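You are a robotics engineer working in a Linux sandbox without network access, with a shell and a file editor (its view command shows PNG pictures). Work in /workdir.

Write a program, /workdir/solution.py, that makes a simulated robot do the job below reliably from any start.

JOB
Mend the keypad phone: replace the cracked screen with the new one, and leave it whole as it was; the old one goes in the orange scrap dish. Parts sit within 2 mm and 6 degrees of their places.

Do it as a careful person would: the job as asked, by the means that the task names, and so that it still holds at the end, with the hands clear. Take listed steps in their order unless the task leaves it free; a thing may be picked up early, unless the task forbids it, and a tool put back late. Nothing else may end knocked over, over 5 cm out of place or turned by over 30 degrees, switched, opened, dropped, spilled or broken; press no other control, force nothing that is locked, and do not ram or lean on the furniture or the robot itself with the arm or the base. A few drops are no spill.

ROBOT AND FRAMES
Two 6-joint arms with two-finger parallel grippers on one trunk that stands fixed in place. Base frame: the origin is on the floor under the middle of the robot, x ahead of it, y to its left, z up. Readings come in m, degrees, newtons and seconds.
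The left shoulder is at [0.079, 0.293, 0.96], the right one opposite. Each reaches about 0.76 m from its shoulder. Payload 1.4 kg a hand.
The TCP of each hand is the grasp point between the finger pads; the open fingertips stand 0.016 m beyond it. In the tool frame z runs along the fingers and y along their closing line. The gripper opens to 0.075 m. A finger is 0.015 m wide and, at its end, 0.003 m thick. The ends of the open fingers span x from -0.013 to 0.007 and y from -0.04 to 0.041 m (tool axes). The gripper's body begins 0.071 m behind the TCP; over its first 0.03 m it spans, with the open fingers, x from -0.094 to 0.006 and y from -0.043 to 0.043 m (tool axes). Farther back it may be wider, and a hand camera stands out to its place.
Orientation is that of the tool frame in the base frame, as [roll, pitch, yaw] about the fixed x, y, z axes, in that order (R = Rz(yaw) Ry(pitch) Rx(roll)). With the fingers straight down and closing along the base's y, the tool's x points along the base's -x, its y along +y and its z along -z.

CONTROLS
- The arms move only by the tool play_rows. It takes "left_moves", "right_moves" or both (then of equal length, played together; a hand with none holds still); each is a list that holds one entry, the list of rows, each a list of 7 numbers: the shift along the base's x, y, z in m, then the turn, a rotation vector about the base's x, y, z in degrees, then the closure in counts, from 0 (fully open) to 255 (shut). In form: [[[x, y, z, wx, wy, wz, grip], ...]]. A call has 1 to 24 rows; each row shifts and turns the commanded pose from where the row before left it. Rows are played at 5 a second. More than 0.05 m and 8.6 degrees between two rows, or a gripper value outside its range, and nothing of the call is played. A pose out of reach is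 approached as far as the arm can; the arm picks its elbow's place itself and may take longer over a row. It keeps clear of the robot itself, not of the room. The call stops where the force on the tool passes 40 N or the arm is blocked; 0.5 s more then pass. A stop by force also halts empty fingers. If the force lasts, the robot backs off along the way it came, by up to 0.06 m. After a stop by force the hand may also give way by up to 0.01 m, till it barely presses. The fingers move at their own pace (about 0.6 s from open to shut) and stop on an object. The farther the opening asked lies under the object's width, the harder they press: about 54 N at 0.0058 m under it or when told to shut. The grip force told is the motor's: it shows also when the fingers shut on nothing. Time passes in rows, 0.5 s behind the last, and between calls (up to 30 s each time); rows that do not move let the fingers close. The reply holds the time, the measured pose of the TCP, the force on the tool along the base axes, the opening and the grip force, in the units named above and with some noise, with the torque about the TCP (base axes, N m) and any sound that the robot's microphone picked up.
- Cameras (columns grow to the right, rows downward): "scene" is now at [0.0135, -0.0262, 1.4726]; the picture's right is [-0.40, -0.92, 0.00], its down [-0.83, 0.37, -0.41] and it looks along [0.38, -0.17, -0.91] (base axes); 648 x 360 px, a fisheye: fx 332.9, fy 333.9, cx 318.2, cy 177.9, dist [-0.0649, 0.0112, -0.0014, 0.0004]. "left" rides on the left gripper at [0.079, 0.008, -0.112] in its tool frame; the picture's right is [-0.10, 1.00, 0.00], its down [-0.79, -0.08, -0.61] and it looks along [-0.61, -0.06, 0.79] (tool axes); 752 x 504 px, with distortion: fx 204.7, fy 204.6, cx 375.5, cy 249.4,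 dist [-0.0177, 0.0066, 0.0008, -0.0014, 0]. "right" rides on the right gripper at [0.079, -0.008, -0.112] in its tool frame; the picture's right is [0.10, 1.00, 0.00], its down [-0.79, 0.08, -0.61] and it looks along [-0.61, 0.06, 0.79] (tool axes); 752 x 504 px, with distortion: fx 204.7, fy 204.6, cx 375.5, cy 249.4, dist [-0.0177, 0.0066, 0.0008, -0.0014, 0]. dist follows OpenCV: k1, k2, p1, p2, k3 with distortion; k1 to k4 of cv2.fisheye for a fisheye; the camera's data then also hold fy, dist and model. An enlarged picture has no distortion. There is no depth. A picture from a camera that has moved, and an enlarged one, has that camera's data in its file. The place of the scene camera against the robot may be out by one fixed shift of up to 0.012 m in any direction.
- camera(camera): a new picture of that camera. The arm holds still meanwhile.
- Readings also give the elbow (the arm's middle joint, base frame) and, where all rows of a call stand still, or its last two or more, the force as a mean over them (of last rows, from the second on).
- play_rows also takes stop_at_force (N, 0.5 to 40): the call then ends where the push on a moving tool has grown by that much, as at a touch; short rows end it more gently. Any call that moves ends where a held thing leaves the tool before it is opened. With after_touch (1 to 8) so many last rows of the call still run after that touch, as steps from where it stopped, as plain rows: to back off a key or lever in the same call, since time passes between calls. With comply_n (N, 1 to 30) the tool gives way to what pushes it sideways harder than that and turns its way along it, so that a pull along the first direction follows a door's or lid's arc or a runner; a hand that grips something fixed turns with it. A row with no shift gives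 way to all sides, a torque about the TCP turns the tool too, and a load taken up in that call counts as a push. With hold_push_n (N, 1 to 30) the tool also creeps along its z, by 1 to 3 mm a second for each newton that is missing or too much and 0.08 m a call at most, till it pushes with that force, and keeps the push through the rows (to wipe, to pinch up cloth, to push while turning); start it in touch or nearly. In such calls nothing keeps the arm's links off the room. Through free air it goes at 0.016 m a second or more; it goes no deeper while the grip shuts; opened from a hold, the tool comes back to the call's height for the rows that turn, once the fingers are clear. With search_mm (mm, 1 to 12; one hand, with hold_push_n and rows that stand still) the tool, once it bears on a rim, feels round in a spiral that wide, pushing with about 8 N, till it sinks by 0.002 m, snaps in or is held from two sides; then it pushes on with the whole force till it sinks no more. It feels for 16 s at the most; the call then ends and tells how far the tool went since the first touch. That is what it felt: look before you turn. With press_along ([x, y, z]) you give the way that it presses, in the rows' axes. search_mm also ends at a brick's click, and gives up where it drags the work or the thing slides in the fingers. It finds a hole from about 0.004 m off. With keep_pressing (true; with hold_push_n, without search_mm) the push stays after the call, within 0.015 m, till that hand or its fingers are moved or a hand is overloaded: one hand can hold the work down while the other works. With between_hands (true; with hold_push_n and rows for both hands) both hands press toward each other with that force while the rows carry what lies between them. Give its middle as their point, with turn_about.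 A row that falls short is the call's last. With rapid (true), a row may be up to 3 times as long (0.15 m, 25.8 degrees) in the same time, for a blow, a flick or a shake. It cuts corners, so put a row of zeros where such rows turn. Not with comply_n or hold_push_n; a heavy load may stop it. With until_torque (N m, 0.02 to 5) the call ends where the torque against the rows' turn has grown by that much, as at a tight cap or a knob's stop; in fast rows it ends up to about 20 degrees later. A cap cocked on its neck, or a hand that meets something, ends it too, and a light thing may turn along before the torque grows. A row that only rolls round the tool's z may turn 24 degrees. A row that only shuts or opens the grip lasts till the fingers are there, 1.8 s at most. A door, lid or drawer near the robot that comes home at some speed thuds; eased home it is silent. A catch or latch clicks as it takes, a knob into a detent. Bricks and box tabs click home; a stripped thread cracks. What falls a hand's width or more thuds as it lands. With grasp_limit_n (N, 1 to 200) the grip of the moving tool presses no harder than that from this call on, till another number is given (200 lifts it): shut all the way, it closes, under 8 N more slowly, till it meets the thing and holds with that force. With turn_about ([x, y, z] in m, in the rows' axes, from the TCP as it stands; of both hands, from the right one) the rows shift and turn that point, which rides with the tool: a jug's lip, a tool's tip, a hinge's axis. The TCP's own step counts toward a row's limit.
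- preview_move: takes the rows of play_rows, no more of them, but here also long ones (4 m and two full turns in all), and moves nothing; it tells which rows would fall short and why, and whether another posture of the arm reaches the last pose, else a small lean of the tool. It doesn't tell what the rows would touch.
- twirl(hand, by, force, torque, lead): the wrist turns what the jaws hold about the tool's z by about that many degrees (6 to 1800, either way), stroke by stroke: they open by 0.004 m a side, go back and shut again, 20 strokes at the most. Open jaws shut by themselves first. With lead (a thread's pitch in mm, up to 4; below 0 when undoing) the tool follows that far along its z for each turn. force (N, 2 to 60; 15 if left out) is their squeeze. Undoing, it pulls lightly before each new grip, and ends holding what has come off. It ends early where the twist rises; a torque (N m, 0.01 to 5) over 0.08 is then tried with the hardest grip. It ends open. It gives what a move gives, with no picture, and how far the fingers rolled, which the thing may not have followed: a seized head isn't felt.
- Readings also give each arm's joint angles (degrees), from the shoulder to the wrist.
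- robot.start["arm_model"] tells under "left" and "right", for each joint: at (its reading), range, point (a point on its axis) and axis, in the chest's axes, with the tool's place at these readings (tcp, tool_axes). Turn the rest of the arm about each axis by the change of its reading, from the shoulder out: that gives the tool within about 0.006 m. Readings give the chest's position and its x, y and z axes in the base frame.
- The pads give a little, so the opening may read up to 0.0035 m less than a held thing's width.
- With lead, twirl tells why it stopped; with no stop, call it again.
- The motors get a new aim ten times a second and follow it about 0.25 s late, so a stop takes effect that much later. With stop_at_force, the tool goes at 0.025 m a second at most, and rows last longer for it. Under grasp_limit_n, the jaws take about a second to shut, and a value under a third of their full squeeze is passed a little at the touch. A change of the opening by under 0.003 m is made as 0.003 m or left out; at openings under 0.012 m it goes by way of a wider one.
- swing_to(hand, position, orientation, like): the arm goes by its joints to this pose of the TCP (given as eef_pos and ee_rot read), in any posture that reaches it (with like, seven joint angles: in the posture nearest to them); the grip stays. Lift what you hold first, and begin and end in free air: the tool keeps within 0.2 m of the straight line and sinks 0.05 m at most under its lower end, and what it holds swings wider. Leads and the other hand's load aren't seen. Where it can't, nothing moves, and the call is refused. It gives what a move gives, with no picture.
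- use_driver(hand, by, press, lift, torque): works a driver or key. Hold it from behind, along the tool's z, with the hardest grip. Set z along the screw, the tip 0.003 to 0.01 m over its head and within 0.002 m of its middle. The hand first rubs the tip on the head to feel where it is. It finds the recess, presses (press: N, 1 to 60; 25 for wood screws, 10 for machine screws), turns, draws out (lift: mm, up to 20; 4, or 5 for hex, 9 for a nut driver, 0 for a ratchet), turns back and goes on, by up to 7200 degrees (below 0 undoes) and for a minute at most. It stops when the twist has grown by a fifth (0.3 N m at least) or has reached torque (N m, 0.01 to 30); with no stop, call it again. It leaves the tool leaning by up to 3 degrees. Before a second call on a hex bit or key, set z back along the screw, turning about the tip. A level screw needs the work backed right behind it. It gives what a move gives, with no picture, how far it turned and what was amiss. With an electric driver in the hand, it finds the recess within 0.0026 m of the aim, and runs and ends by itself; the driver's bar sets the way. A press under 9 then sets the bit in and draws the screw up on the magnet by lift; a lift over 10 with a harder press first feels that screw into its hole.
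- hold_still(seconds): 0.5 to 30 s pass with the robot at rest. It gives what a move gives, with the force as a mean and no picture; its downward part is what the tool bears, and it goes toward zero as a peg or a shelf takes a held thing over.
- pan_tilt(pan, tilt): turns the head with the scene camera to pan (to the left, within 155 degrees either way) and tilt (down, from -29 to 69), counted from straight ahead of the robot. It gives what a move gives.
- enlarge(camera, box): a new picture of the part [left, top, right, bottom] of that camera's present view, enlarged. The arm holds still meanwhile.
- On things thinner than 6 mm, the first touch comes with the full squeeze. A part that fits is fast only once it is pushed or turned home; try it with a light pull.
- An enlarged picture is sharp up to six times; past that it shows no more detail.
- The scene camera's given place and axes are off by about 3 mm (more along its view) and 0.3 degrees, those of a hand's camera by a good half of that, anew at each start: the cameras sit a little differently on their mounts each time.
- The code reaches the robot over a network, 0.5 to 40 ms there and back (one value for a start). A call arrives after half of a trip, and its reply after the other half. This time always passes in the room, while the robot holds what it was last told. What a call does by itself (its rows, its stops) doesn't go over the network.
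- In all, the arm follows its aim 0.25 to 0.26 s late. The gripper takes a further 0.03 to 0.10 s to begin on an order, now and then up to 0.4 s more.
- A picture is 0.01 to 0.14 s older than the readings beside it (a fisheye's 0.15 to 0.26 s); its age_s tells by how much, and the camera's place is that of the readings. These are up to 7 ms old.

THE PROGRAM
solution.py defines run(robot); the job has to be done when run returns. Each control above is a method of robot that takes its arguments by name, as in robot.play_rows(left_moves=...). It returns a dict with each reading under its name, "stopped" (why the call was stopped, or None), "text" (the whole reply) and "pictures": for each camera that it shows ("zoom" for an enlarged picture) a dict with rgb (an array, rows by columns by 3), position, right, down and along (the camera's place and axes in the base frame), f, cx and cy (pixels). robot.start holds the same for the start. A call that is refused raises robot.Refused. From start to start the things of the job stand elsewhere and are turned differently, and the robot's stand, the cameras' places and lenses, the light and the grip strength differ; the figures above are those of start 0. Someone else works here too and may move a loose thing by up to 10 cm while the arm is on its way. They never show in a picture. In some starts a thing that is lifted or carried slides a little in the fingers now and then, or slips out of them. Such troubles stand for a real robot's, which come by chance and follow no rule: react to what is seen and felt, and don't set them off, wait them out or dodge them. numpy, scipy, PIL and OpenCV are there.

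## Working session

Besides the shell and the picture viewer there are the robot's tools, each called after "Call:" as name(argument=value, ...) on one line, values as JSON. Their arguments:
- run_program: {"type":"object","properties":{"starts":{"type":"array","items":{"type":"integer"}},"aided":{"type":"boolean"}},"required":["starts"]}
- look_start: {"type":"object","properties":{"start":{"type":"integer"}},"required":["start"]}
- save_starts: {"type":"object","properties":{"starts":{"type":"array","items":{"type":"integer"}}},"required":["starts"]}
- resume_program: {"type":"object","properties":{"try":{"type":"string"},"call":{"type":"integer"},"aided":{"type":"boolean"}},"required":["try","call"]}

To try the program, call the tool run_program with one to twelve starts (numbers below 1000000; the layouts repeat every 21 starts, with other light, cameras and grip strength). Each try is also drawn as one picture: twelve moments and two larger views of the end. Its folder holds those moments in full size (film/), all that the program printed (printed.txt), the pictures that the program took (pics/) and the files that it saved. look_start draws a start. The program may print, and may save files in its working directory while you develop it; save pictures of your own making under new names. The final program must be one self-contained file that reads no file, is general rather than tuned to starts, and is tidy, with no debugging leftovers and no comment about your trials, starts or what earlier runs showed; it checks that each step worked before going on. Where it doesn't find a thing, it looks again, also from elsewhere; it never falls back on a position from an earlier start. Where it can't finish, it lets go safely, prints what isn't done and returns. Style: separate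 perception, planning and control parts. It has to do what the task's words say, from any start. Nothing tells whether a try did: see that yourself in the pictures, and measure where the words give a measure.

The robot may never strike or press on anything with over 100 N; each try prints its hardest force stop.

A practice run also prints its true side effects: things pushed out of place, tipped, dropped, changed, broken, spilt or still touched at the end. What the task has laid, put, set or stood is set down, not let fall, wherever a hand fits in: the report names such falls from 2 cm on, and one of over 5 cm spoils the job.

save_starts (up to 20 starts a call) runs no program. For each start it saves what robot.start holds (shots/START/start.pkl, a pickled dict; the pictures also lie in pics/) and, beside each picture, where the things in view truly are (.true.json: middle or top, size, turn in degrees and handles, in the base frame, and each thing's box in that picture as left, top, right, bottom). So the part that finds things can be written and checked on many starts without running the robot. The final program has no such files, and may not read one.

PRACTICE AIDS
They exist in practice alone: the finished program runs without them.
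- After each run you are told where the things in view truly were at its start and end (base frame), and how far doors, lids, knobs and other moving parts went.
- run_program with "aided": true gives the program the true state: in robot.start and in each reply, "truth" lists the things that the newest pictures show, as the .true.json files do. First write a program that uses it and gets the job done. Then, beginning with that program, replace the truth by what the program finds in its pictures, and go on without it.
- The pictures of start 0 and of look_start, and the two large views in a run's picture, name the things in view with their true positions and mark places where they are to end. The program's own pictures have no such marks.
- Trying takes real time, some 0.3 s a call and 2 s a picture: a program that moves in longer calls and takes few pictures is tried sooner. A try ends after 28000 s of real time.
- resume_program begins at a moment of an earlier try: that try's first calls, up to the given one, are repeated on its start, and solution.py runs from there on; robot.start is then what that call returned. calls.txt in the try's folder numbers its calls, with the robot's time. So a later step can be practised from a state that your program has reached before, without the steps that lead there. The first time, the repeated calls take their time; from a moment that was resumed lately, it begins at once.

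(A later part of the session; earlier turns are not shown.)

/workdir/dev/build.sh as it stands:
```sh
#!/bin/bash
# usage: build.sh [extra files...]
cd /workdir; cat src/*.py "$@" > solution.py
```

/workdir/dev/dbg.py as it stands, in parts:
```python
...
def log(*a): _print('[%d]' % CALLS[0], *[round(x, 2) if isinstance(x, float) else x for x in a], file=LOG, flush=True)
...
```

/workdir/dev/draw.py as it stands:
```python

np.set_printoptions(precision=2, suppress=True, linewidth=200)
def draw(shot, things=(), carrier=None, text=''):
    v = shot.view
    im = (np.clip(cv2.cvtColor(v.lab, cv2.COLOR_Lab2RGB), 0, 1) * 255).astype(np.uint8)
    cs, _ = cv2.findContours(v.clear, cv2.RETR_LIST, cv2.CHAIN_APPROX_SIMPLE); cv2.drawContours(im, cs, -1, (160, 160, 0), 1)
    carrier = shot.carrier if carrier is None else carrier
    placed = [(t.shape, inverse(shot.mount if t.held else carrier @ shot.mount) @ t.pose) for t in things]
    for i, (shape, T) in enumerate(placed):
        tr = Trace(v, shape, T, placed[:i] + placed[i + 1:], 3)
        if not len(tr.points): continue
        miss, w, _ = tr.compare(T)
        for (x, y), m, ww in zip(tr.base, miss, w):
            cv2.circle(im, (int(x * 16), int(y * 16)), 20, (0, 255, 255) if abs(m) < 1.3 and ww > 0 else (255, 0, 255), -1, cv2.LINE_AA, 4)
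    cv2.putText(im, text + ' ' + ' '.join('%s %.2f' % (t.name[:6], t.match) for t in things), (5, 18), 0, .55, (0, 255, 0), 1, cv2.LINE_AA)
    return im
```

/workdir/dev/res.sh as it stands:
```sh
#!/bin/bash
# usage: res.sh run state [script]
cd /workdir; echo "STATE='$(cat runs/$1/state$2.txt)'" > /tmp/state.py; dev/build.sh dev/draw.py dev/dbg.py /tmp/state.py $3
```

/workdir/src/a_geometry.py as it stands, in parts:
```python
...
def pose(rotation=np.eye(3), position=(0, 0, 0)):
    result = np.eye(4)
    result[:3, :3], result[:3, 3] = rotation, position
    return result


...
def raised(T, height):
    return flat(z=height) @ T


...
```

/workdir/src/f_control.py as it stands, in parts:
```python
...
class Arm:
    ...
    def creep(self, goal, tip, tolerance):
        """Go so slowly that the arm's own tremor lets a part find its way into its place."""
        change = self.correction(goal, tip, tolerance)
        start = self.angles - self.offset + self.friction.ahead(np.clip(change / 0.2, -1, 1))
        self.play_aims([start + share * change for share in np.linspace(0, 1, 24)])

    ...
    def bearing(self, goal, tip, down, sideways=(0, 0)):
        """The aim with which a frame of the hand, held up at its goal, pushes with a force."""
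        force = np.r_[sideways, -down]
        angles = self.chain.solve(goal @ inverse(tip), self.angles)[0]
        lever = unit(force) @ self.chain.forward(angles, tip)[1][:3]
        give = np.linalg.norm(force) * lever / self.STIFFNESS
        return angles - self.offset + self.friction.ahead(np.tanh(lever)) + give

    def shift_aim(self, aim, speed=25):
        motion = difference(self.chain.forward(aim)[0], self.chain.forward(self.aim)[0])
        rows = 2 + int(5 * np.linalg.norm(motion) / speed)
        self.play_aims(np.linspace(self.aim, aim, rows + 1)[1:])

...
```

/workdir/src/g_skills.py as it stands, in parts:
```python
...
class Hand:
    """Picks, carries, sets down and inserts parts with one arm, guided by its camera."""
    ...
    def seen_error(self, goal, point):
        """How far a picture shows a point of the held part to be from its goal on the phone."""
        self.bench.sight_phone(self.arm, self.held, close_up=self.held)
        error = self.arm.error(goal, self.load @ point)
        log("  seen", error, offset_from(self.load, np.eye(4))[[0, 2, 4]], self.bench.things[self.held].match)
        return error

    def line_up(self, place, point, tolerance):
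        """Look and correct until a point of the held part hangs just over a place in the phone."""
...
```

Call:
run_program(starts=[11,12,13,14,15,16,17,18,19,20])

```text
start 11: the program ran to its end; ended at 940 s after 577 calls; force stops 0; side effects: none; picture: runs/042_start11/film.png
truly, at the start (base frame, m): new screen middle [0.537, 0.162, 0.766], turned -79.0 degrees; keypad middle [0.488, 0.05, 0.786], turned -90.0 degrees; front cover middle [0.515, 0.05, 0.784], turned -90.0 degrees; cracked screen middle [0.542, 0.05, 0.783], turned -90.0 degrees; orange scrap dish top [0.494, -0.161, 0.754], turned -83.0 degrees; scrap dish middle [0.494, -0.161, 0.76], turned -83.0 degrees; screen rest middle [0.474, 0.183, 0.757], turned -79.0 degrees; kitchen scale tare button middle [0.634, 0.115, 0.769], slid to -0.0 (shut 0.0, open 0.002)
truly, at the end (base frame, m): new screen middle [0.542, 0.05, 0.783], turned -90.0 degrees; keypad middle [0.398, 0.016, 0.756], turned 180.0 degrees; screen frame middle [0.398, -0.01, 0.753], turned 180.0 degrees; front cover middle [0.513, -0.049, 0.754], turned -90.0 degrees; cracked screen middle [0.494, -0.159, 0.756], turned -68.0 degrees; orange scrap dish top [0.494, -0.159, 0.754], turned -83.0 degrees; scrap dish middle [0.494, -0.159, 0.76], turned -83.0 degrees; screen rest middle [0.474, 0.183, 0.757], turned -79.0 degrees
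truly, parts that move: kitchen scale tare button slides from 0 (shut) to 2 (open) mm: -0 at the start, -0 to -0 on the way, -0 at the end
[255] Trouble: the frame did not go into its place.
[312] Trouble: the frame did not go into its place.
[378] Trouble: the frame did not go into its place.
[442] Trouble: the frame did not go into its place.
[514] Trouble: the frame did not go into its place.
[574] Trouble: the frame did not go into its place.
[577] Not done: press the frame back on; press the cover back on.

start 12: the program ran to its end; ended at 309 s after 204 calls; force stops 0; side effects: none; picture: runs/042_start12/film.png
truly, at the start (base frame, m): new screen middle [0.427, 0.209, 0.766], turned -99.0 degrees; keypad middle [0.388, 0.1, 0.786], turned -90.0 degrees; front cover middle [0.415, 0.1, 0.784], turned -90.0 degrees; cracked screen middle [0.442, 0.1, 0.783], turned -90.0 degrees; orange scrap dish top [0.34, -0.03, 0.754], turned -91.0 degrees; scrap dish middle [0.34, -0.03, 0.76], turned -91.0 degrees; screen rest middle [0.375, 0.252, 0.757], turned -99.0 degrees; kitchen scale tare button middle [0.534, 0.165, 0.769], slid to -0.0 (shut 0.0, open 0.002); kitchen scale middle [0.62, 0.22, 0.759], turned -90.0 degrees
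truly, at the end (base frame, m): new screen middle [0.442, 0.1, 0.783], turned -90.0 degrees; keypad middle [0.388, 0.1, 0.786], turned -90.0 degrees; screen frame middle [0.415, 0.1, 0.783], turned -90.0 degrees; front cover middle [0.415, 0.1, 0.784], turned -90.0 degrees; cracked screen middle [0.339, -0.03, 0.756], turned -106.0 degrees; orange scrap dish top [0.34, -0.03, 0.754], turned -91.0 degrees; screen rest middle [0.375, 0.252, 0.757], turned -99.0 degrees; scrap dish middle [0.34, -0.03, 0.76], turned -91.0 degrees; kitchen scale tare button middle [0.534, 0.165, 0.769], slid to -0.0 (shut 0.0, open 0.002)
truly, parts that move: kitchen scale tare button slides from 0 (shut) to 2 (open) mm: -0 at the start, -0 to -0 on the way, -0 at the end; tweezer leg turns from 0 (shut) to 3 (open) degrees: -0 at the start, -0 to -0 on the way, -0 at the end
[204] The phone is mended.

start 13: the program ran to its end; ended at 329 s after 212 calls; force stops 0; side effects: none; picture: runs/042_start13/film.png
truly, at the start (base frame, m): new screen middle [0.535, 0.181, 0.766], turned -91.0 degrees; keypad middle [0.488, 0.1, 0.786], turned -90.0 degrees; front cover middle [0.515, 0.1, 0.784], turned -90.0 degrees; cracked screen middle [0.542, 0.1, 0.783], turned -90.0 degrees; orange scrap dish top [0.517, -0.034, 0.754], turned -76.0 degrees; screen rest middle [0.477, 0.216, 0.757], turned -91.0 degrees; scrap dish middle [0.517, -0.034, 0.76], turned -76.0 degrees; kitchen scale tare button middle [0.634, 0.165, 0.769], slid to -0.0 (shut 0.0, open 0.002)
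truly, at the end (base frame, m): new screen middle [0.542, 0.1, 0.783], turned -90.0 degrees; keypad middle [0.488, 0.1, 0.786], turned -90.0 degrees; screen frame middle [0.515, 0.1, 0.783], turned -90.0 degrees; front cover middle [0.515, 0.1, 0.784], turned -90.0 degrees; cracked screen middle [0.519, -0.036, 0.756], turned -151.0 degrees; orange scrap dish top [0.518, -0.034, 0.754], turned -76.0 degrees; screen rest middle [0.477, 0.216, 0.757], turned -91.0 degrees
truly, parts that move: kitchen scale tare button slides from 0 (shut) to 2 (open) mm: -0 at the start, -0 to -0 on the way, -0 at the end; tweezer leg turns from 0 (shut) to 3 (open) degrees: -0 at the start, -0 to -0 on the way, -0 at the end
[212] The phone is mended.

start 14: the program ran to its end; ended at 348 s after 222 calls; force stops 0; side effects: none; picture: runs/042_start14/film.png
truly, at the start (base frame, m): new screen middle [0.507, 0.153, 0.766], turned -88.0 degrees; keypad middle [0.438, 0.05, 0.786], turned -90.0 degrees; front cover middle [0.465, 0.05, 0.784], turned -90.0 degrees; cracked screen middle [0.492, 0.05, 0.783], turned -90.0 degrees; orange scrap dish top [0.402, -0.087, 0.754], turned -97.0 degrees; scrap dish middle [0.402, -0.087, 0.76], turned -97.0 degrees; screen rest middle [0.448, 0.185, 0.757], turned -88.0 degrees; kitchen scale tare button middle [0.584, 0.115, 0.769], slid to -0.0 (shut 0.0, open 0.002); kitchen scale middle [0.67, 0.17, 0.759], turned -90.0 degrees
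truly, at the end (base frame, m): new screen middle [0.492, 0.05, 0.783], turned -90.0 degrees; keypad middle [0.439, 0.05, 0.786], turned -90.0 degrees; screen frame middle [0.465, 0.05, 0.783], turned -90.0 degrees; front cover middle [0.465, 0.05, 0.784], turned -90.0 degrees; cracked screen middle [0.403, -0.087, 0.756], turned -112.0 degrees; orange scrap dish top [0.402, -0.087, 0.754], turned -97.0 degrees; screen rest middle [0.448, 0.185, 0.757], turned -88.0 degrees; scrap dish middle [0.402, -0.087, 0.76], turned -97.0 degrees
truly, parts that move: kitchen scale tare button slides from 0 (shut) to 2 (open) mm: -0 at the start, -0 to -0 on the way, -0 at the end; tweezer leg turns from 0 (shut) to 3 (open) degrees: -0 at the start, -0 to -0 on the way, -0 at the end
[222] The phone is mended.

start 15: the program ran to its end; ended at 872 s after 529 calls; force stops 0; side effects: none; picture: runs/042_start15/film.png
truly, at the start (base frame, m): new screen middle [0.493, 0.119, 0.766], turned -95.0 degrees; keypad middle [0.438, 0.0, 0.786], turned -90.0 degrees; front cover middle [0.465, 0.0, 0.784], turned -90.0 degrees; cracked screen middle [0.492, 0.0, 0.783], turned -90.0 degrees; orange scrap dish top [0.458, -0.178, 0.754], turned -81.0 degrees; scrap dish middle [0.458, -0.178, 0.76], turned -81.0 degrees; screen rest middle [0.438, 0.158, 0.757], turned -95.0 degrees; kitchen scale tare button middle [0.584, 0.065, 0.769], slid to -0.0 (shut 0.0, open 0.002)
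truly, at the end (base frame, m): new screen middle [0.492, 0.0, 0.783], turned -90.0 degrees; keypad middle [0.346, 0.039, 0.756], turned 180.0 degrees; screen frame middle [0.346, 0.013, 0.753], turned 180.0 degrees; front cover middle [0.381, -0.095, 0.754], turned -90.0 degrees; cracked screen middle [0.458, -0.177, 0.756], turned -66.0 degrees; orange scrap dish top [0.458, -0.177, 0.754], turned -81.0 degrees; scrap dish middle [0.458, -0.177, 0.76], turned -81.0 degrees; screen rest middle [0.438, 0.158, 0.757], turned -95.0 degrees
truly, parts that move: kitchen scale tare button slides from 0 (shut) to 2 (open) mm: -0 at the start, -0 to -0 on the way, -0 at the end
[212] Trouble: the frame did not go into its place.
[269] Trouble: the frame did not go into its place.
[332] Trouble: the frame did not go into its place.
[396] Trouble: the frame did not go into its place.
[461] Trouble: the frame did not go into its place.
[526] Trouble: the frame did not go into its place.
[529] Not done: press the frame back on; press the cover back on.

start 16: the program ran to its end; ended at 561 s after 361 calls; force stops 0; side effects: none; picture: runs/042_start16/film.png
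truly, at the start (base frame, m): new screen middle [0.544, 0.16, 0.766], turned -95.0 degrees; keypad middle [0.488, 0.05, 0.786], turned -90.0 degrees; front cover middle [0.515, 0.05, 0.784], turned -90.0 degrees; cracked screen middle [0.542, 0.05, 0.783], turned -90.0 degrees; orange scrap dish top [0.46, -0.089, 0.754], turned -55.0 degrees; scrap dish middle [0.46, -0.089, 0.76], turned -55.0 degrees; screen rest middle [0.489, 0.199, 0.757], turned -95.0 degrees; kitchen scale tare button middle [0.634, 0.115, 0.769], slid to -0.0 (shut 0.0, open 0.002); kitchen scale middle [0.72, 0.17, 0.759], turned -90.0 degrees
truly, at the end (base frame, m): new screen middle [0.542, 0.05, 0.783], turned -90.0 degrees; keypad middle [0.488, 0.05, 0.786], turned -90.0 degrees; screen frame middle [0.515, 0.05, 0.783], turned -90.0 degrees; front cover middle [0.515, 0.05, 0.784], turned -90.0 degrees; cracked screen middle [0.46, -0.091, 0.756], turned -131.0 degrees; orange scrap dish top [0.46, -0.089, 0.754], turned -55.0 degrees; screen rest middle [0.489, 0.199, 0.757], turned -95.0 degrees; scrap dish middle [0.46, -0.089, 0.76], turned -55.0 degrees
truly, parts that move: kitchen scale tare button slides from 0 (shut) to 2 (open) mm: -0 at the start, -0 to -0 on the way, -0 at the end; tweezer leg turns from 0 (shut) to 3 (open) degrees: -0 at the start, -0 to -0 on the way, -0 at the end
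[229] Trouble: the frame did not go into its place.
[361] The phone is mended.

start 17: the program ran to its end; ended at 486 s after 311 calls; force stops 0; side effects: none; picture: runs/042_start17/film.png
truly, at the start (base frame, m): new screen middle [0.488, 0.124, 0.766], turned -84.0 degrees; keypad middle [0.438, 0.0, 0.786], turned -90.0 degrees; front cover middle [0.465, 0.0, 0.784], turned -90.0 degrees; cracked screen middle [0.492, 0.0, 0.783], turned -90.0 degrees; orange scrap dish top [0.449, -0.219, 0.754], turned -72.0 degrees; screen rest middle [0.427, 0.152, 0.757], turned -84.0 degrees; scrap dish middle [0.449, -0.219, 0.76], turned -72.0 degrees; kitchen scale tare button middle [0.584, 0.065, 0.769], slid to -0.0 (shut 0.0, open 0.002); kitchen scale middle [0.67, 0.12, 0.759], turned -90.0 degrees
truly, at the end (base frame, m): new screen middle [0.492, 0.0, 0.783], turned -90.0 degrees; keypad middle [0.438, 0.0, 0.786], turned -90.0 degrees; screen frame middle [0.465, 0.0, 0.783], turned -90.0 degrees; front cover middle [0.465, 0.0, 0.784], turned -90.0 degrees; cracked screen middle [0.449, -0.219, 0.756], turned -72.0 degrees; orange scrap dish top [0.449, -0.219, 0.754], turned -72.0 degrees; scrap dish middle [0.449, -0.219, 0.76], turned -72.0 degrees; screen rest middle [0.427, 0.152, 0.757], turned -84.0 degrees
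truly, parts that move: kitchen scale tare button slides from 0 (shut) to 2 (open) mm: -0 at the start, -0 to -0 on the way, -0 at the end; tweezer leg turns from 0 (shut) to 3 (open) degrees: -0 at the start, -0 to -0 on the way, -0 at the end
[258] Trouble: the cover did not go into its place.
[311] The phone is mended.

start 18: the program ran to its end; ended at 390 s after 259 calls; force stops 0; side effects: none; picture: runs/042_start18/film.png
truly, at the start (base frame, m): new screen middle [0.55, 0.228, 0.766], turned -83.0 degrees; keypad middle [0.488, 0.1, 0.786], turned -90.0 degrees; front cover middle [0.515, 0.1, 0.784], turned -90.0 degrees; cracked screen middle [0.542, 0.1, 0.783], turned -90.0 degrees; orange scrap dish top [0.56, -0.055, 0.754], turned -85.0 degrees; screen rest middle [0.488, 0.254, 0.757], turned -83.0 degrees; scrap dish middle [0.56, -0.055, 0.76], turned -85.0 degrees; kitchen scale tare button middle [0.634, 0.165, 0.769], slid to -0.0 (shut 0.0, open 0.002); kitchen scale middle [0.72, 0.22, 0.759], turned -90.0 degrees
truly, at the end (base frame, m): new screen middle [0.542, 0.1, 0.783], turned -90.0 degrees; keypad middle [0.488, 0.1, 0.786], turned -90.0 degrees; screen frame middle [0.515, 0.1, 0.783], turned -90.0 degrees; front cover middle [0.515, 0.1, 0.784], turned -90.0 degrees; cracked screen middle [0.558, -0.058, 0.756], turned -69.0 degrees; orange scrap dish top [0.56, -0.055, 0.754], turned -85.0 degrees; screen rest middle [0.488, 0.254, 0.757], turned -83.0 degrees
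truly, parts that move: kitchen scale tare button slides from 0 (shut) to 2 (open) mm: -0 at the start, -0 to -0 on the way, -0 at the end; tweezer leg turns from 0 (shut) to 3 (open) degrees: -0 at the start, -0 to -0 on the way, -0 at the end
[259] The phone is mended.

start 19: the program ran to its end; ended at 198 s after 133 calls; force stops 0; side effects: keypad cracked is still touched; picture: runs/042_start19/film.png
truly, at the start (base frame, m): new screen middle [0.435, 0.05, 0.766], turned -93.0 degrees; keypad middle [0.388, -0.05, 0.786], turned -90.0 degrees; screen frame middle [0.415, -0.05, 0.783], turned -90.0 degrees; front cover middle [0.415, -0.05, 0.784], turned -90.0 degrees; cracked screen middle [0.442, -0.05, 0.783], turned -90.0 degrees; orange scrap dish top [0.435, -0.234, 0.754], turned -71.0 degrees; screen rest middle [0.379, 0.087, 0.757], turned -93.0 degrees; kitchen scale tare button middle [0.534, 0.015, 0.769], slid to -0.0 (shut 0.0, open 0.002); scrap dish middle [0.435, -0.234, 0.76], turned -71.0 degrees; kitchen scale middle [0.62, 0.07, 0.759], turned -90.0 degrees
truly, at the end (base frame, m): new screen middle [0.435, 0.05, 0.766], turned -93.0 degrees; keypad middle [0.386, 0.118, 0.769], turned -93.0 degrees; screen frame middle [0.413, 0.117, 0.766], turned -93.0 degrees; front cover middle [0.362, -0.146, 0.754], turned -90.0 degrees; cracked screen middle [0.272, 0.359, 1.017], turned -90.0 degrees; orange scrap dish top [0.435, -0.234, 0.754], turned -71.0 degrees; scrap dish middle [0.435, -0.234, 0.76], turned -71.0 degrees; screen rest middle [0.379, 0.087, 0.757], turned -93.0 degrees
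truly, parts that move: kitchen scale tare button slides from 0 (shut) to 2 (open) mm: -0 at the start, -0 to -0 on the way, -0 at the end; tweezer leg turns from 0 (shut) to 3 (open) degrees: -0 at the start, -0 to -0 on the way, -0 at the end
[99] Trouble: out of reach.
[101] Trouble: out of reach.
[103] Trouble: out of reach.
[105] Trouble: out of reach.
[107] Trouble: out of reach.
[109] Trouble: out of reach.
[110] Trouble: out of reach.
[112] Trouble: out of reach.
[114] Trouble: out of reach.
[116] Trouble: out of reach.
[118] Trouble: out of reach.
[120] Trouble: out of reach.
[121] Trouble: out of reach.
[123] Trouble: out of reach.
[125] Trouble: out of reach.
[127] Trouble: out of reach.
[129] Trouble: out of reach.
[131] Trouble: out of reach.
[133] Not done: put the cracked screen in the dish; put in the new screen; press the frame back on; press the cover back on.

start 20: the program ran to its end; ended at 327 s after 218 calls; force stops 0; side effects: none; picture: runs/042_start20/film.png
truly, at the start (base frame, m): new screen middle [0.442, 0.085, 0.766], turned -96.0 degrees; keypad middle [0.388, 0.0, 0.786], turned -90.0 degrees; front cover middle [0.415, 0.0, 0.784], turned -90.0 degrees; cracked screen middle [0.442, 0.0, 0.783], turned -90.0 degrees; orange scrap dish top [0.431, -0.174, 0.754], turned -99.0 degrees; screen rest middle [0.387, 0.124, 0.757], turned -96.0 degrees; scrap dish middle [0.431, -0.174, 0.76], turned -99.0 degrees; kitchen scale tare button middle [0.534, 0.065, 0.769], slid to -0.0 (shut 0.0, open 0.002); kitchen scale middle [0.62, 0.12, 0.759], turned -90.0 degrees
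truly, at the end (base frame, m): new screen middle [0.442, 0.0, 0.783], turned -90.0 degrees; keypad middle [0.388, 0.0, 0.786], turned -90.0 degrees; screen frame middle [0.415, 0.0, 0.783], turned -90.0 degrees; front cover middle [0.415, 0.0, 0.784], turned -90.0 degrees; cracked screen middle [0.429, -0.174, 0.756], turned -84.0 degrees; orange scrap dish top [0.431, -0.174, 0.754], turned -99.0 degrees; scrap dish middle [0.431, -0.174, 0.76], turned -99.0 degrees; screen rest middle [0.387, 0.124, 0.757], turned -96.0 degrees
truly, parts that move: kitchen scale tare button slides from 0 (shut) to 2 (open) mm: -0 at the start, -0 to -0 on the way, -0 at the end; tweezer leg turns from 0 (shut) to 3 (open) degrees: -0 at the start, -0 to -0 on the way, -0 at the end
[218] The phone is mended.
```

```bash
cd /workdir; for s in 11 15 16; do echo == $s; awk '/put in the new screen/{f=1} f' runs/042_start$s/log.txt | cut -c1-170 | head -52; done
```

```text
== 11
[123] == put in the new screen None
[139] grip new screen 33.0 4.14 4.36 0.89
[149] grip new screen 33.0 3.65 2.92 0.88
[159] grip new screen 33.0 3.81 3.75 0.88
[167] grip new screen 33.0 2.9 2.39 0.89
[174]   seen [-0.49  0.49 -1.04  0.16  0.13 -0.03] [ -3.16   3.09 -29.73] 0.75
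[178] slide 2
[179]   seen [ 0.61 -0.28  0.08  1.1  -2.47  0.18] [ -2.66   2.84 -32.49] 0.78
[180] slide 3
[181]   seen [-0.82 -0.27  0.21  0.91 -1.35  0.07] [ -2.46   2.73 -33.4 ] 0.85
[186] seated new screen 0.72 [-0.34 -0.1   0.2  -0.38 -0.42  0.21]
[186] == press the frame back on None
[197] grip frame 42.6 1.85 2.36 0.94
[204]   seen [-1.14  0.59  0.66 -0.08  0.03 -0.11] [ -9.43   1.98 -27.6 ] 0.96
[209]   seen [ 1.26 -0.81 -0.55  0.02  0.21 -0.04] [ -9.44   2.01 -27.62] 0.96
[214]   seen [0.12 0.13 0.55 0.35 0.4  0.05] [ -9.44   2.   -27.6 ] 0.96
[215] sink
[216]   seen [-0.43  0.04  2.67  0.45  0.71 -0.01] [ -9.35   1.94 -27.61] 0.96
[217] sink
[218]   seen [-0.44 -0.06  2.71  0.53  0.73 -0.04] [ -9.36   1.94 -27.55] 0.97
[222]   seen [-0.06 -0.24 -1.14 -0.19 -0.08 -0.03] [ -9.38   1.98 -27.54] 0.97
[223] sink
[224]   seen [-0.47  0.09  2.64  0.05  0.3   0.02] [ -9.34   1.93 -27.55] 0.97
[225] sink
[226]   seen [-0.4  -0.03  2.47  0.06  0.24  0.01] [ -9.32   1.91 -27.5 ] 0.97
[230]   seen [ 0.56  1.17  0.15  0.48 -0.    0.22] [ -9.38   1.97 -27.48] 0.95
[234]   seen [ 0.64 -0.69  0.56  0.09  0.15 -0.1 ] [ -9.5    2.04 -27.44] 0.95
[237]   seen [-0.01 -0.04  0.31  0.21  0.27 -0.03] [ -9.44   1.99 -27.46] 0.95
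[238] sink
[239]   seen [-0.48 -0.01  2.65  0.3   0.5  -0.07] [ -9.3    1.9  -27.48] 0.96
[240] sink
[241]   seen [-0.41 -0.13  2.55  0.29  0.39 -0.1 ] [ -9.33   1.9  -27.39] 0.97
[251] touch frame [ 0.23  0.79  1.19  0.29 -0.24 -0.1 ]
[255] Trouble: the frame did not go into its place.
[257] == press the frame back on 403.8
[266] grip frame 42.6 0.96 2.09 0.87
[274]   seen [-0.6   0.38 -1.9   0.04  0.28  0.11] [-10.11   1.33 -27.88] 0.95
[276]   seen [ 0.31 -0.29  0.4  -0.05  0.15  0.1 ] [ -9.98   1.22 -27.91] 0.91
[277] sink
[278]   seen [ 1.21 -0.83  4.33  0.    0.21  0.01] [ -9.91   1.21 -27.86] 0.95
[279] sink
[280]   seen [ 2.98 -1.94  5.15 -0.19 -0.1   0.03] [ -9.75   1.11 -27.88] 0.91
[284]   seen [ 0.23  0.37 -0.33  0.21  0.    0.09] [-10.11   1.31 -27.77] 0.95
[285] sink
[286]   seen [-0.68 -0.18  4.22  0.12  0.09 -0.04] [-10.1    1.31 -27.58] 0.95
[287] sink
[288]   seen [-0.58 -0.13  3.96  0.13 -0.15 -0.03] [-10.1    1.29 -27.37] 0.96
[292]   seen [-1.06 -0.55 -0.3  -0.38  0.14 -0.1 ] [-10.04   1.29 -27.38] 0.92
[294]   seen [ 0.22  0.06  0.11 -0.16 -0.23  0.03] [-10.15   1.31 -27.33] 0.96
[295] sink
[296]   seen [ 1.97 -1.03  3.88 -0.23 -0.31 -0.03] [-10.05   1.25 -27.27] 0.96
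[297] sink
== 15
[118] == put in the new screen None
[131] grip new screen 32.9 1.92 2.37 0.73
[138]   seen [ 0.3  -0.13  0.39 -0.21  0.12  0.19] [ -3.59   2.12 -29.73] 0.77
[142] slide 2
[143]   seen [-0.81 -0.21  0.21  0.92 -2.13 -0.11] [ -2.69   1.65 -32.59] 0.74
[148] seated new screen 0.72 [-0.55 -0.12  0.23 -0.39 -0.33  0.04]
[148] == press the frame back on None
[160] grip frame 42.7 0.61 1.17 0.93
[168] grip frame 42.7 2.31 2.21 0.9
[175]   seen [-0.06 -0.03  1.31  0.13 -0.04  0.08] [ -8.9    2.33 -25.86] 0.91
[176] sink
[177]   seen [-0.4  -0.04  2.53  0.41  0.23  0.09] [ -8.72   2.19 -25.9 ] 0.91
[178] sink
[179]   seen [-0.41 -0.09  2.52  0.45  0.16  0.09] [ -8.72   2.17 -25.84] 0.91
[183]   seen [-0.05  0.61 -0.71  0.32  0.01  0.17] [ -8.85   2.28 -25.78] 0.92
[185]   seen [ 0.22 -0.27  0.38  0.24  0.06 -0.17] [ -8.82   2.27 -25.8 ] 0.92
[186] sink
[187]   seen [ 1.71 -1.22  3.8   0.16 -0.15 -0.11] [ -8.73   2.19 -25.66] 0.92
[188] sink
[189]   seen [ 1.91 -1.28  3.72  0.07 -0.34 -0.1 ] [ -8.71   2.19 -25.6 ] 0.92
[193]   seen [-0.73 -0.23 -0.68 -0.25  0.14 -0.11] [ -8.8    2.23 -25.54] 0.92
[195]   seen [-0.12  0.31  0.79 -0.35 -0.36 -0.03] [ -8.81   2.26 -25.55] 0.92
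[196] sink
[197]   seen [-0.44 -0.05  2.76 -0.5  -0.19 -0.09] [ -8.78   2.21 -25.55] 0.91
[198] sink
[199]   seen [-0.42 -0.01  2.74 -0.47 -0.22 -0.14] [ -8.78   2.21 -25.53] 0.91
[208] touch frame [-0.35 -0.04 -0.68 -0.03  0.26 -0.09]
[212] Trouble: the frame did not go into its place.
[214] == press the frame back on 347.1
[224] grip frame 42.7 1.63 2.25 0.94
[232]   seen [-0.31  0.3   0.49  0.01  0.21 -0.04] [ -9.38   1.79 -25.48] 0.92
[233] sink
[234]   seen [-0.36 -0.02  2.63  0.15  0.34 -0.12] [ -9.42   1.8  -25.44] 0.91
[235] sink
[236]   seen [-0.43 -0.07  2.64  0.14  0.34 -0.15] [ -9.37   1.76 -25.42] 0.91
[240]   seen [ 0.26  0.57 -1.    0.12 -0.18  0.01] [ -9.39   1.8  -25.41] 0.91
[243]   seen [ 0.19 -0.31  1.15 -0.07  0.02 -0.04] [ -9.4   1.8 -25.4] 0.92
[244] sink
[245]   seen [-0.51 -0.08  2.72  0.28  0.33 -0.07] [ -9.3    1.73 -25.43] 0.91
[246] sink
[247]   seen [-0.52 -0.12  2.68  0.29  0.32 -0.06] [ -9.26   1.69 -25.4 ] 0.9
[251]   seen [-0.16  0.3  -0.53 -0.06  0.07  0.01] [ -9.36   1.77 -25.36] 0.91
[252] sink
[253]   seen [-0.51  0.06  2.73  0.04  0.35  0.01] [ -9.33   1.74 -25.37] 0.9
[254] sink
[255]   seen [-0.49 -0.1   2.7  -0.01  0.28 -0.02] [ -9.29   1.72 -25.34] 0.9
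[265] touch frame [-0.3   0.28 -0.53  0.24  0.17 -0.19]
[269] Trouble: the frame did not go into its place.
[271] == press the frame back on 444.2
[280] grip frame 42.7 1.78 2.59 0.92
[288]   seen [-0.08 -1.12  1.73 -0.    0.01 -0.2 ] [ -8.76   2.   -25.72] 0.9
[290]   seen [-0.26  0.4  -1.12  0.32 -0.02  0.25] [ -8.65   1.94 -25.76] 0.88
== 16
[109] == put in the new screen None
[123] grip new screen 33.1 3.17 3.63 0.82
[131] grip new screen 33.1 2.27 2.2 0.8
[138]   seen [-0.19  0.87 -0.88  0.17  0.28 -0.04] [ -3.12   2.21 -29.98] 0.89
[140]   seen [ 0.71 -0.46  0.94 -0.24 -0.04 -0.01] [ -3.18   2.25 -29.99] 0.87
[144] slide 2
[145]   seen [ 1.24 -0.33 -0.    1.05 -3.66  0.33] [ -2.88   2.16 -31.5 ] 0.77
[146] slide 3
[147]   seen [ 0.91 -0.33  0.09  0.52 -2.53  0.29] [ -2.86   2.13 -32.71] 0.8
[148] slide 4
[149]   seen [-0.6  -0.31  0.1   0.49 -2.01  0.15] [ -2.86   2.12 -33.01] 0.9
[154] seated new screen 0.78 [-0.27 -0.19 -0.01 -0.1  -0.35  0.1 ]
[154] == press the frame back on None
[167] grip frame 42.8 3.46 4.24 0.91
[174]   seen [-0.87  1.07 -0.    0.14  0.23 -0.02] [ -5.8    3.51 -27.97] 0.97
[178]   seen [ 0.15  0.13  0.1  -0.01  0.13  0.15] [ -5.8    3.5  -27.98] 0.96
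[179] sink
[180]   seen [-0.15 -0.26  1.64 -0.05  0.49  0.03] [ -5.74   3.43 -27.97] 0.95
[181] press 5 [-0.37  0.4   0.27 -0.11  0.14  0.05] 
[182] press 10 [-1.1   0.33 -0.93  0.06  0.25 -0.03] 
[183] press 14 [-1.38  0.49 -2.11  0.04  0.21 -0.03] 
[184] press 17 [-2.19 -0.41 -3.23  0.18  0.25 -0.14] 
[185] press 20 [-2.6  -0.18 -4.01  0.23  0.31 -0.21] 
[186] press 23 [-4.2   0.82 -6.13  0.38  0.52 -0.25] 
[190]   seen [-0.38 -0.57 -0.4  -0.04  0.69  0.  ] [ -5.73   3.14 -28.82] 0.95
[192]   seen [ 0.5  -0.2   1.26  0.12  0.62  0.1 ] [ -5.72   3.12 -28.83] 0.96
[193] sink
[194]   seen [-0.2  -0.1   1.8   0.28  1.01 -0.  ] [ -5.69   3.1  -28.83] 0.96
[195] sink
[196]   seen [-0.13 -0.19  1.67  0.26  0.95 -0.02] [ -5.74   3.13 -28.76] 0.95
[197] press 5 [-0.5   0.22  0.05  0.06  0.28 -0.03] 
[198] press 10 [-0.44  0.28 -0.53 -0.02  0.08 -0.09] 
[199] press 14 [-0.91  0.59 -2.13  0.11  0.25 -0.12] 
[200] press 17 [-1.12  1.22 -2.5   0.08 -0.02 -0.07] 
[201] press 20 [-2.42  2.11 -5.22  0.24  0.19 -0.07] 
[202] press 23 [-2.07  1.42 -4.72  0.34  0.2  -0.11] 
[206]   seen [ 0.47 -0.35  0.13  0.02  0.63  0.04] [ -5.63   2.5  -29.45] 0.96
[207] sink
[208]   seen [-0.2  -0.2   1.74  0.05  1.18 -0.14] [ -5.59   2.44 -29.42] 0.92
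[209] sink
[210]   seen [-0.11 -0.24  1.67  0.01  1.04 -0.05] [ -5.62   2.46 -29.34] 0.92
[211] press 5 [-0.45  0.07  0.36 -0.26  0.34 -0.06] 
[212] press 10 [-0.44  0.99 -0.77 -0.23 -0.06  0.02] 
[213] press 14 [-0.89  1.03 -1.56 -0.22 -0.06 -0.05] 
[214] press 17 [-1.32  1.04 -2.57 -0.14  0.04 -0.1 ] 
[215] press 20 [-1.22  1.24 -3.15 -0.06 -0.05 -0.07] 
[216] press 23 [-1.87  1.29 -4.62  0.46  0.08 -0.07] 
[225] touch frame [ 1.   -0.33  1.26 -0.31  0.03 -0.18]
[229] Trouble: the frame did not go into its place.
[231] == press the frame back on 364.7
[252] grip frame 42.8 0.59 1.2 0.95
[260] grip frame 42.8 2.27 2.72 0.89
```

```bash
cd /workdir; awk '/\[260\]/{f=1} f' runs/042_start16/log.txt | cut -c1-170 | head -40; for s in 12 13 14 17 18 20; do echo == $s; awk '/press the frame/{f=1} f' runs/042_start$s/log.txt | grep -A1 "sink\|grip\|snap\|seated" | grep -v "sink\|^--\|press 5" | cut -c1-120 | head -14; done; cat dev/raw.py dev/raw2.py
```

```text
[260] grip frame 42.8 2.27 2.72 0.89
[267]   seen [ 0.33  0.79 -0.06 -0.35  0.53 -0.09] [ -9.63   2.32 -29.6 ] 0.89
[271]   seen [ 0.16 -0.01 -1.46 -0.23  0.29 -0.  ] [ -9.65   2.34 -29.59] 0.89
[272] sink
[273]   seen [-0.14 -0.19  1.63 -0.04  0.36 -0.04] [ -9.72   2.35 -29.56] 0.91
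[274] press 5 [-0.33  0.01  1.01 -0.27 -0.05 -0.02] 
[275] press 10 [-0.84  0.28 -0.89 -0.04  0.06 -0.01] 
[276] press 14 [-1.57 -0.23 -1.65 -0.09 -0.14 -0.09] 
[277] press 17 [-1.71 -0.06 -2.83 -0.12 -0.24 -0.13] 
[278] press 20 [-1.86  0.25 -3.44 -0.01 -0.14 -0.06] 
[279] press 23 [-3.48  1.7  -6.08  0.47  0.19 -0.1 ] 
[283]   seen [-2.3  -0.5  -2.63 -0.21  1.23  0.02] [ -9.52   1.79 -30.63] 0.91
[285]   seen [-0.18  0.01  1.06 -0.13  0.45  0.01] [ -9.56   1.79 -30.6 ] 0.9
[286] sink
[287]   seen [-0.08 -0.03  1.6  -0.01  0.35 -0.  ] [ -9.56   1.78 -30.61] 0.91
[288] press 5 [-0.64  0.3   0.07 -0.18  0.09 -0.  ] 
[289] press 10 [-0.78  0.44 -1.24 -0.13  0.11 -0.07] 
[290] press 14 [-1.63 -0.59 -2.14 -0.07  0.04 -0.2 ] 
[291] press 17 [-1.86 -0.14 -2.95  0.09  0.16 -0.17] 
[292] press 20 [-1.8   0.47 -3.85  0.34  0.27 -0.12] 
[293] press 23 [-3.33  1.68 -6.05  0.43  0.27 -0.13] 
[297]   seen [-1.17  0.26 -1.01 -0.47  0.92  0.06] [ -9.43   1.31 -31.42] 0.9
[301]   seen [-0.    0.46 -0.82 -0.1   0.3  -0.15] [ -9.44   1.3  -31.39] 0.9
[306]   seen [-0.38  0.66  0.69 -0.3  -0.06  0.02] [ -9.44   1.29 -31.4 ] 0.91
[308]   seen [ 0.29  0.21  0.6  -0.37 -0.2   0.02] [ -9.45   1.3  -31.39] 0.91
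[309] sink
[310]   seen [-0.33 -0.49  1.57 -0.39  0.14 -0.11] [ -9.45   1.29 -31.42] 0.9
[311] press 5 [-0.69  0.56  0.07 -0.14  0.11 -0.02] 
[312] press 10 [-0.9   0.39 -1.21  0.03  0.12 -0.11] 
[313] press 14 [-1.73  0.77 -3.13  0.14  0.23 -0.12] snap
[318] seated frame 0.94 [ 0.1  -0.05 -0.05 -0.38  0.06 -0.15]
[318] == press the cover back on None
[331] grip cover 46.9 3.17 3.08 0.95
[339]   seen [ 0.62  0.14  1.14 -0.22  0.03  0.24] [ -3.39   3.1  -28.2 ] 0.96
[341]   seen [-0.22 -0.41 -0.25 -0.25  0.4   0.05] [ -3.34   3.06 -28.22] 0.96
[345]   seen [0.45 0.61 0.34 0.09 0.32 0.01] [ -3.37   3.06 -28.19] 0.95
[347]   seen [-0.51 -0.25 -0.77 -0.2   0.6  -0.15] [ -3.35   3.1  -28.25] 0.97
[349] sink
[350]   seen [ 0.08 -0.14  1.48 -0.05  0.79  0.05] [ -3.39   3.1  -28.24] 0.97
[351] press 5 [-0.05  0.24 -0.38 -0.23  0.29 -0.02] 
== 12
[137] grip frame 42.8 2.38 2.69 0.93
[144]   seen [ 0.38 -0.26  1.14  0.13  0.14  0.08] [-8.14  2.31 -3.5 ] 0.88
[146]   seen [ 0.11 -0.44  1.42  0.39  0.46 -0.02] [-8.12  2.17 -3.58] 0.93
[149] press 14 [-1.3   0.15 -2.4   0.14  0.39 -0.11] snap
[154] seated frame 0.96 [ 0.06 -0.08 -0.25  0.42  0.42  0.06]
[154] == press the cover back on None
[169] grip cover 46.8 0.78 0.84 0.94
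[178] grip cover 46.8 3.77 3.48 0.96
[186]   seen [-1.31  1.31 -0.98  0.08  0.08  0.2 ] [ -3.8    3.75 -23.12] 0.97
[193]   seen [0.3  0.09 1.28 0.25 0.28 0.07] [ -3.85   3.77 -23.1 ] 0.97
[197] press 17 [-1.81  0.78 -2.65  0.05  0.23  0.03] snap
[202] seated cover 0.98 [-0.24 -0.03  0.16 -0.26  0.22  0.13]
[204] The phone is mended.
== 13
[147] grip frame 42.7 2.4 2.17 0.9
[154]   seen [ 0.07 -0.02 -1.39  0.25  0.17  0.06] [ -9.17   2.27 -19.62] 0.94
[156]   seen [ 0.12 -0.13  1.37  0.32  0.29  0.06] [ -9.12   2.2  -19.64] 0.91
[159] press 14 [-1.44 -0.07 -3.04  0.04  0.09 -0.04] snap
[164] seated frame 0.95 [ 0.22 -0.07 -0.35 -0.45  0.   -0.09]
[164] == press the cover back on None
[177] grip cover 46.9 4.58 4.8 0.97
[185]   seen [ 0.22 -0.88  2.96  0.03  0.06 -0.12] [ -3.43   4.46 -19.35] 0.97
[199]   seen [ 0.54 -0.32  5.16  0.26  0.37  0.15] [ -3.47   4.5  -19.38] 0.98
[201]   seen [ 0.25 -0.2   1.26  0.48  0.59  0.11] [ -3.46   4.47 -19.4 ] 0.97
[205] press 17 [-1.5   0.36 -3.69  0.06  0.06 -0.01] snap
[210] seated cover 0.94 [-0.19 -0.04  0.07 -0.2   0.19  0.09]
[212] The phone is mended.
== 14
[133] grip frame 42.7 2.36 2.57 0.94
[140]   seen [-0.87  0.16  0.35  0.27  0.3  -0.05] [ -8.24   2.38 -16.01] 0.94
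[145]   seen [ 0.08 -0.27  1.77  0.2   0.18  0.09] [ -8.17   2.32 -16.05] 0.93
[147]   seen [ 0.14 -0.35  1.27  0.25  0.22  0.1 ] [ -8.16   2.31 -16.06] 0.92
[161]   seen [ 0.11 -0.18  1.41  0.   -0.04 -0.19] [ -8.1    2.05 -16.32] 0.86
[164] press 14 [-1.71  0.17 -2.26 -0.11  0.19 -0.07] snap
[169] seated frame 0.91 [-0.08 -0.06 -0.14  0.35  0.33  0.02]
[169] == press the cover back on None
[183] grip cover 46.9 2.94 4.02 0.87
[190]   seen [ 0.61 -1.22  2.6  -0.4  -0.26 -0.01] [ -3.66   3.25 -29.62] 0.9
[200]   seen [ 1.74 -0.6   6.4   0.39  0.37 -0.04] [ -3.59   3.24 -29.63] 0.92
[202]   seen [ 2.04 -0.66  5.88  0.29  0.66  0.  ] [ -3.57   3.24 -29.73] 0.93
[210]   seen [ 0.23 -0.02  1.76  0.38  0.01  0.19] [ -3.73   3.29 -29.65] 0.94
[212]   seen [ 0.36 -0.09  1.49  0.27  0.07  0.13] [ -3.76   3.26 -29.61] 0.94
== 17
[170] grip frame 42.8 2.93 3.8 0.9
[177]   seen [-0.11  1.15  1.9  -0.02  0.17  0.04] [ -6.45   3.04 -27.79] 0.97
[182]   seen [-0.24 -0.35  1.56  0.32  0.22  0.09] [ -6.34   2.98 -27.82] 0.95
[185] press 14 [-2.02  0.45 -1.79  0.37  0.31 -0.21] snap
[190] seated frame 0.85 [-0.26 -0.11  0.01  0.07  0.35 -0.01]
[190] == press the cover back on None
[201] grip cover 46.8 4.31 4.42 0.94
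[208]   seen [-0.44 -0.54  1.06 -0.15 -0.07 -0.03] [ -3.44   4.33 -30.14] 0.95
[218]   seen [0.27 0.1  4.97 0.79 0.69 0.08] [ -3.4    4.36 -30.24] 0.96
[220]   seen [ 0.19 -0.21  4.96  0.74  0.79  0.02] [ -3.33   4.32 -30.34] 0.97
[226]   seen [ 0.43 -0.68  5.26  0.23  0.44  0.01] [ -3.38   4.31 -30.34] 0.96
[228]   seen [ 0.65 -0.82  5.48  0.49  0.53 -0.  ] [ -3.39   4.32 -30.37] 0.96
[243]   seen [ 0.45 -0.71  5.39  0.34  0.4  -0.05] [ -3.38   4.33 -30.42] 0.96
[245]   seen [ 0.4  -0.66  4.97  0.5   0.69 -0.05] [ -3.39   4.35 -30.5 ] 0.95
== 18
[191] grip frame 42.8 0.28 1.4 0.94
[198] grip frame 42.8 1.56 2.43 0.92
[205]   seen [-1.75  0.34 -0.49  0.09 -0.17 -0.01] [ -8.63   1.92 -19.89] 0.89
[210]   seen [-0.17 -0.29  1.56  0.14 -0.12 -0.11] [ -8.58   1.83 -19.93] 0.89
[213] press 14 [-2.15  0.46 -1.48  0.29  0.3  -0.12] snap
[218] seated frame 0.93 [-0.01 -0.15 -0.08  0.3   0.23  0.09]
[218] == press the cover back on None
[230] grip cover 46.9 1.97 2.36 0.98
[237]   seen [-1.88 -0.53  0.23  0.14  0.04 -0.1 ] [ -3.1    1.9  -21.72] 0.97
[246]   seen [ 0.29 -0.61  5.33 -0.1   0.05 -0.14] [ -3.08   1.93 -21.76] 0.97
[248]   seen [ 0.12 -0.39  1.22  0.11  0.39 -0.11] [ -3.09   1.89 -21.79] 0.98
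[252] press 17 [-1.91  0.25 -2.33  0.19  0.45 -0.19] snap
[257] seated cover 0.96 [-0.25 -0.05  0.2  -0.21  0.12 -0.02]
[259] The phone is mended.
== 20
[162] grip frame 42.8 0.92 1.03 0.88
[169]   seen [-0.79  1.31 -1.07  0.3   0.27  0.32] [-11.48   1.04 -13.79] 0.87
[175]   seen [-0.02  0.07  0.87  0.44  0.1  -0.08] [-11.58   1.15 -13.73] 0.9
[179] press 17 [-1.24  0.44 -3.55  0.15  0.11 -0.25] snap
[184] seated frame 0.95 [ 0.21 -0.06 -0.48 -0.66  0.1  -0.14]
[184] == press the cover back on None
[196] grip cover 46.9 3.06 3.11 0.93
[203]   seen [ 0.65 -0.12  1.37  0.07  0.07  0.06] [ -3.77   3.09 -13.8 ] 0.92
[207]   seen [-0.07  0.09  0.98  0.44  0.48  0.02] [ -3.79   3.06 -13.79] 0.92
[211] press 17 [-1.48  0.42 -3.25  0.12  0.13 -0.17] snap
[216] seated cover 0.98 [-0.1  -0.   -0.16 -0.24  0.31 -0.18]
[218] The phone is mended.
exec(open('/workdir/dev/off.py').read())
M={m['call']:m for m in shots(sys.argv[1])}
ims=[np.array(Image.open(M[int(c)]['file']).convert('RGB')) for c in sys.argv[3:]]
for im,c in zip(ims,sys.argv[3:]): cv2.putText(im,c,(5,18),0,.6,(0,255,0),1)
montage(ims,int(sys.argv[2]))
exec(open('/workdir/dev/off.py').read())
M={m['call']:m for m in shots(sys.argv[1])}
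cs=sys.argv[2:]
ims=[np.array(Image.open(M[int(c)]['file']).convert('RGB')) for c in cs]+[np.array(Image.open('/workdir/runs/%s/v%03d.jpg'%(sys.argv[1],int(c))).convert('RGB')) for c in cs]
montage(ims,len(cs))
```

```bash
cd /workdir; python3 dev/raw.py 042_start11 3 186 214 218 191 195 197 2>&1 | tail -1; ls runs/042_start11/v1[89]*; ls runs/042_start15/v1[4-8]*
```

```text
KeyError: 191
runs/042_start11/v181.jpg
runs/042_start11/v185.jpg
runs/042_start11/v186.jpg
runs/042_start11/v190.jpg
runs/042_start11/v192.jpg
runs/042_start11/v197.jpg
runs/042_start11/v199.jpg
runs/042_start15/v143.jpg
runs/042_start15/v147.jpg
runs/042_start15/v148.jpg
runs/042_start15/v152.jpg
runs/042_start15/v154.jpg
runs/042_start15/v160.jpg
runs/042_start15/v163.jpg
runs/042_start15/v168.jpg
runs/042_start15/v170.jpg
runs/042_start15/v173.jpg
runs/042_start15/v175.jpg
runs/042_start15/v177.jpg
runs/042_start15/v179.jpg
runs/042_start15/v183.jpg
runs/042_start15/v185.jpg
runs/042_start15/v187.jpg
runs/042_start15/v189.jpg
```

```bash
cd /workdir; python3 dev/raw.py 042_start11 3 186 190 192 197 214 218 2>&1 | tail -1
```

```text
(no output)
```

View /tmp/m.png

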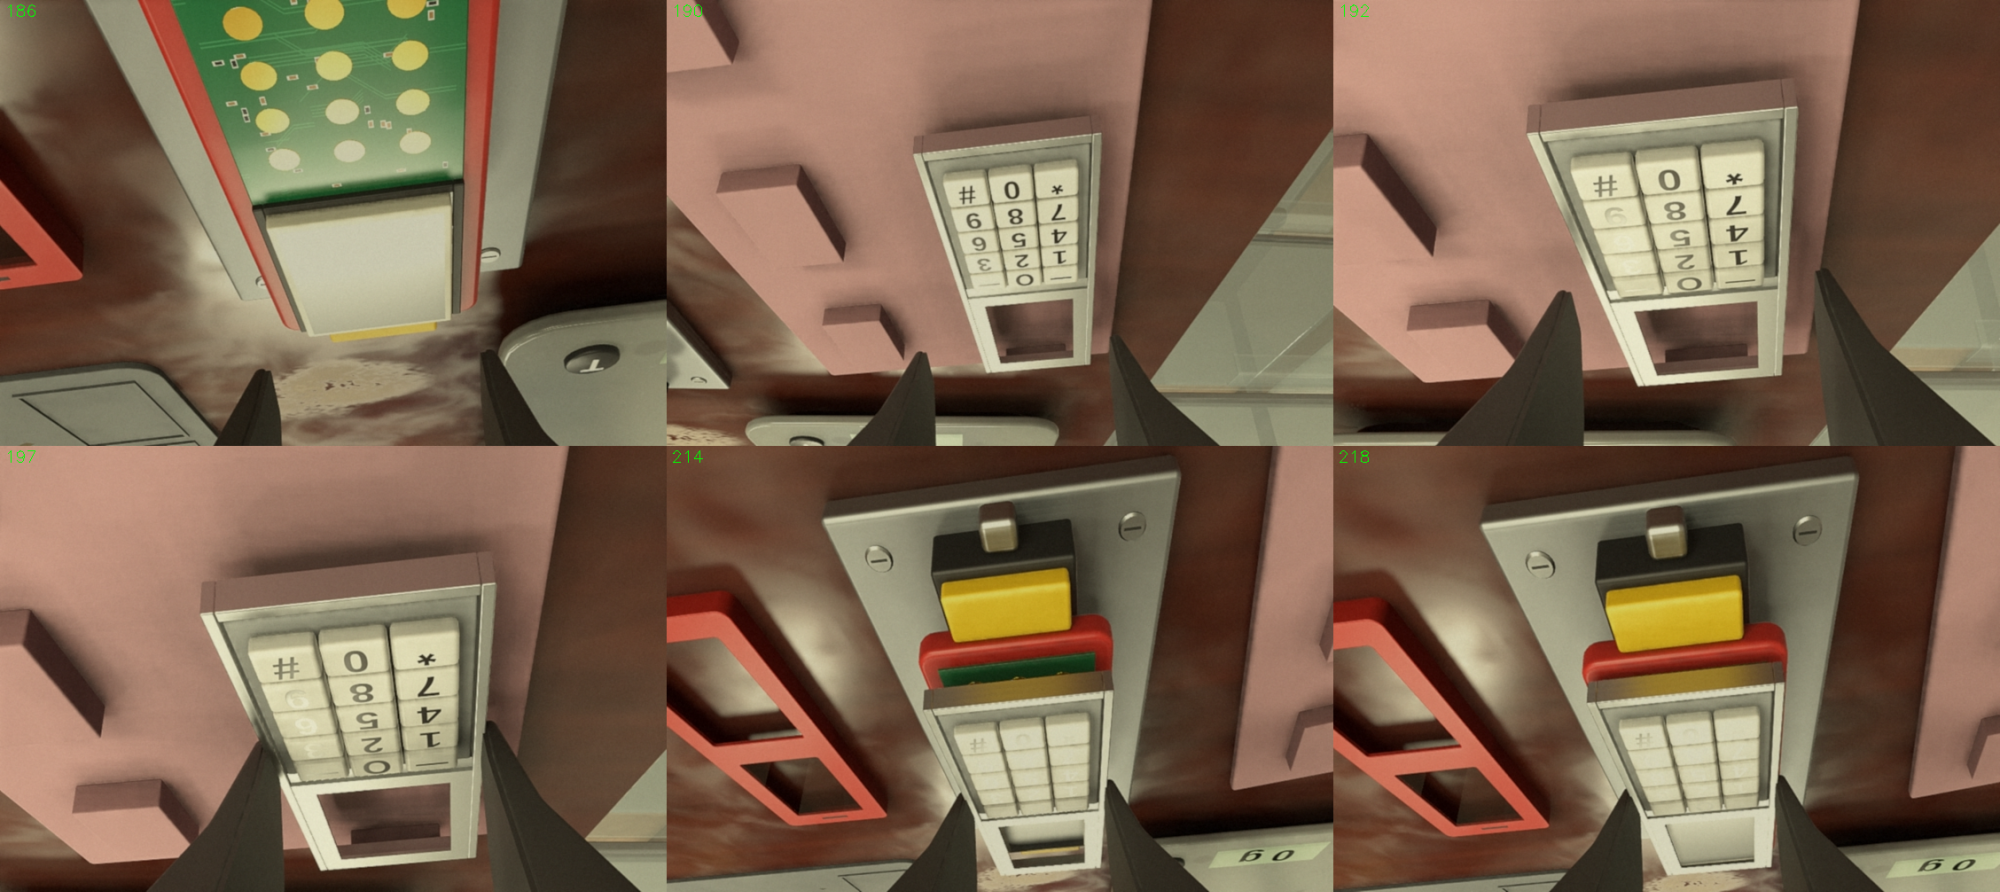

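```bash
cd /workdir; cat > dev/e7.py <<'E'
class Done(BaseException): pass
def snap_on(self, seat):
    arm = self.arm
    self.line_up(seat, np.eye(4), (0.5, 0.4, 2, 0.7, 0.7, 0.35))
    arm.creep(raised(seat, -0.7), self.load, (0.3, 0.3, 0.6, 0.8, 0.8, 0.4)); log('sink'); self.seen_error(seat, np.eye(4))
    def push(down, side):
        here = arm.hand @ self.load
        arm.shift_aim(arm.bearing(pose(seat[:3,:3], here[:3,3]), self.load, down, side), 10); log('push', down, side, arm.heard); self.seen_error(seat, np.eye(4))
    arm.heard = ''
    for down, side in ((1,(0,0)),(1,(-2,0)),(1,(-4,0)),(1,(0,0)),(1,(0,2)),(1,(0,-2)),(1,(0,0)),(1,(1,0)),(1,(2,0)),(1,(3,0)),(1,(0,0)),(3,(0,0)),(6,(0,0)),(10,(0,0)),(14,(0,0)),(18,(0,0))):
        push(down, side)
    raise Done
Hand.snap_on = snap_on
_run = run
def run(robot):
    try: _run(robot)
    except Done: pass
E
dev/res.sh 042_start15 148 dev/e7.py
```

```text
(no output)
```

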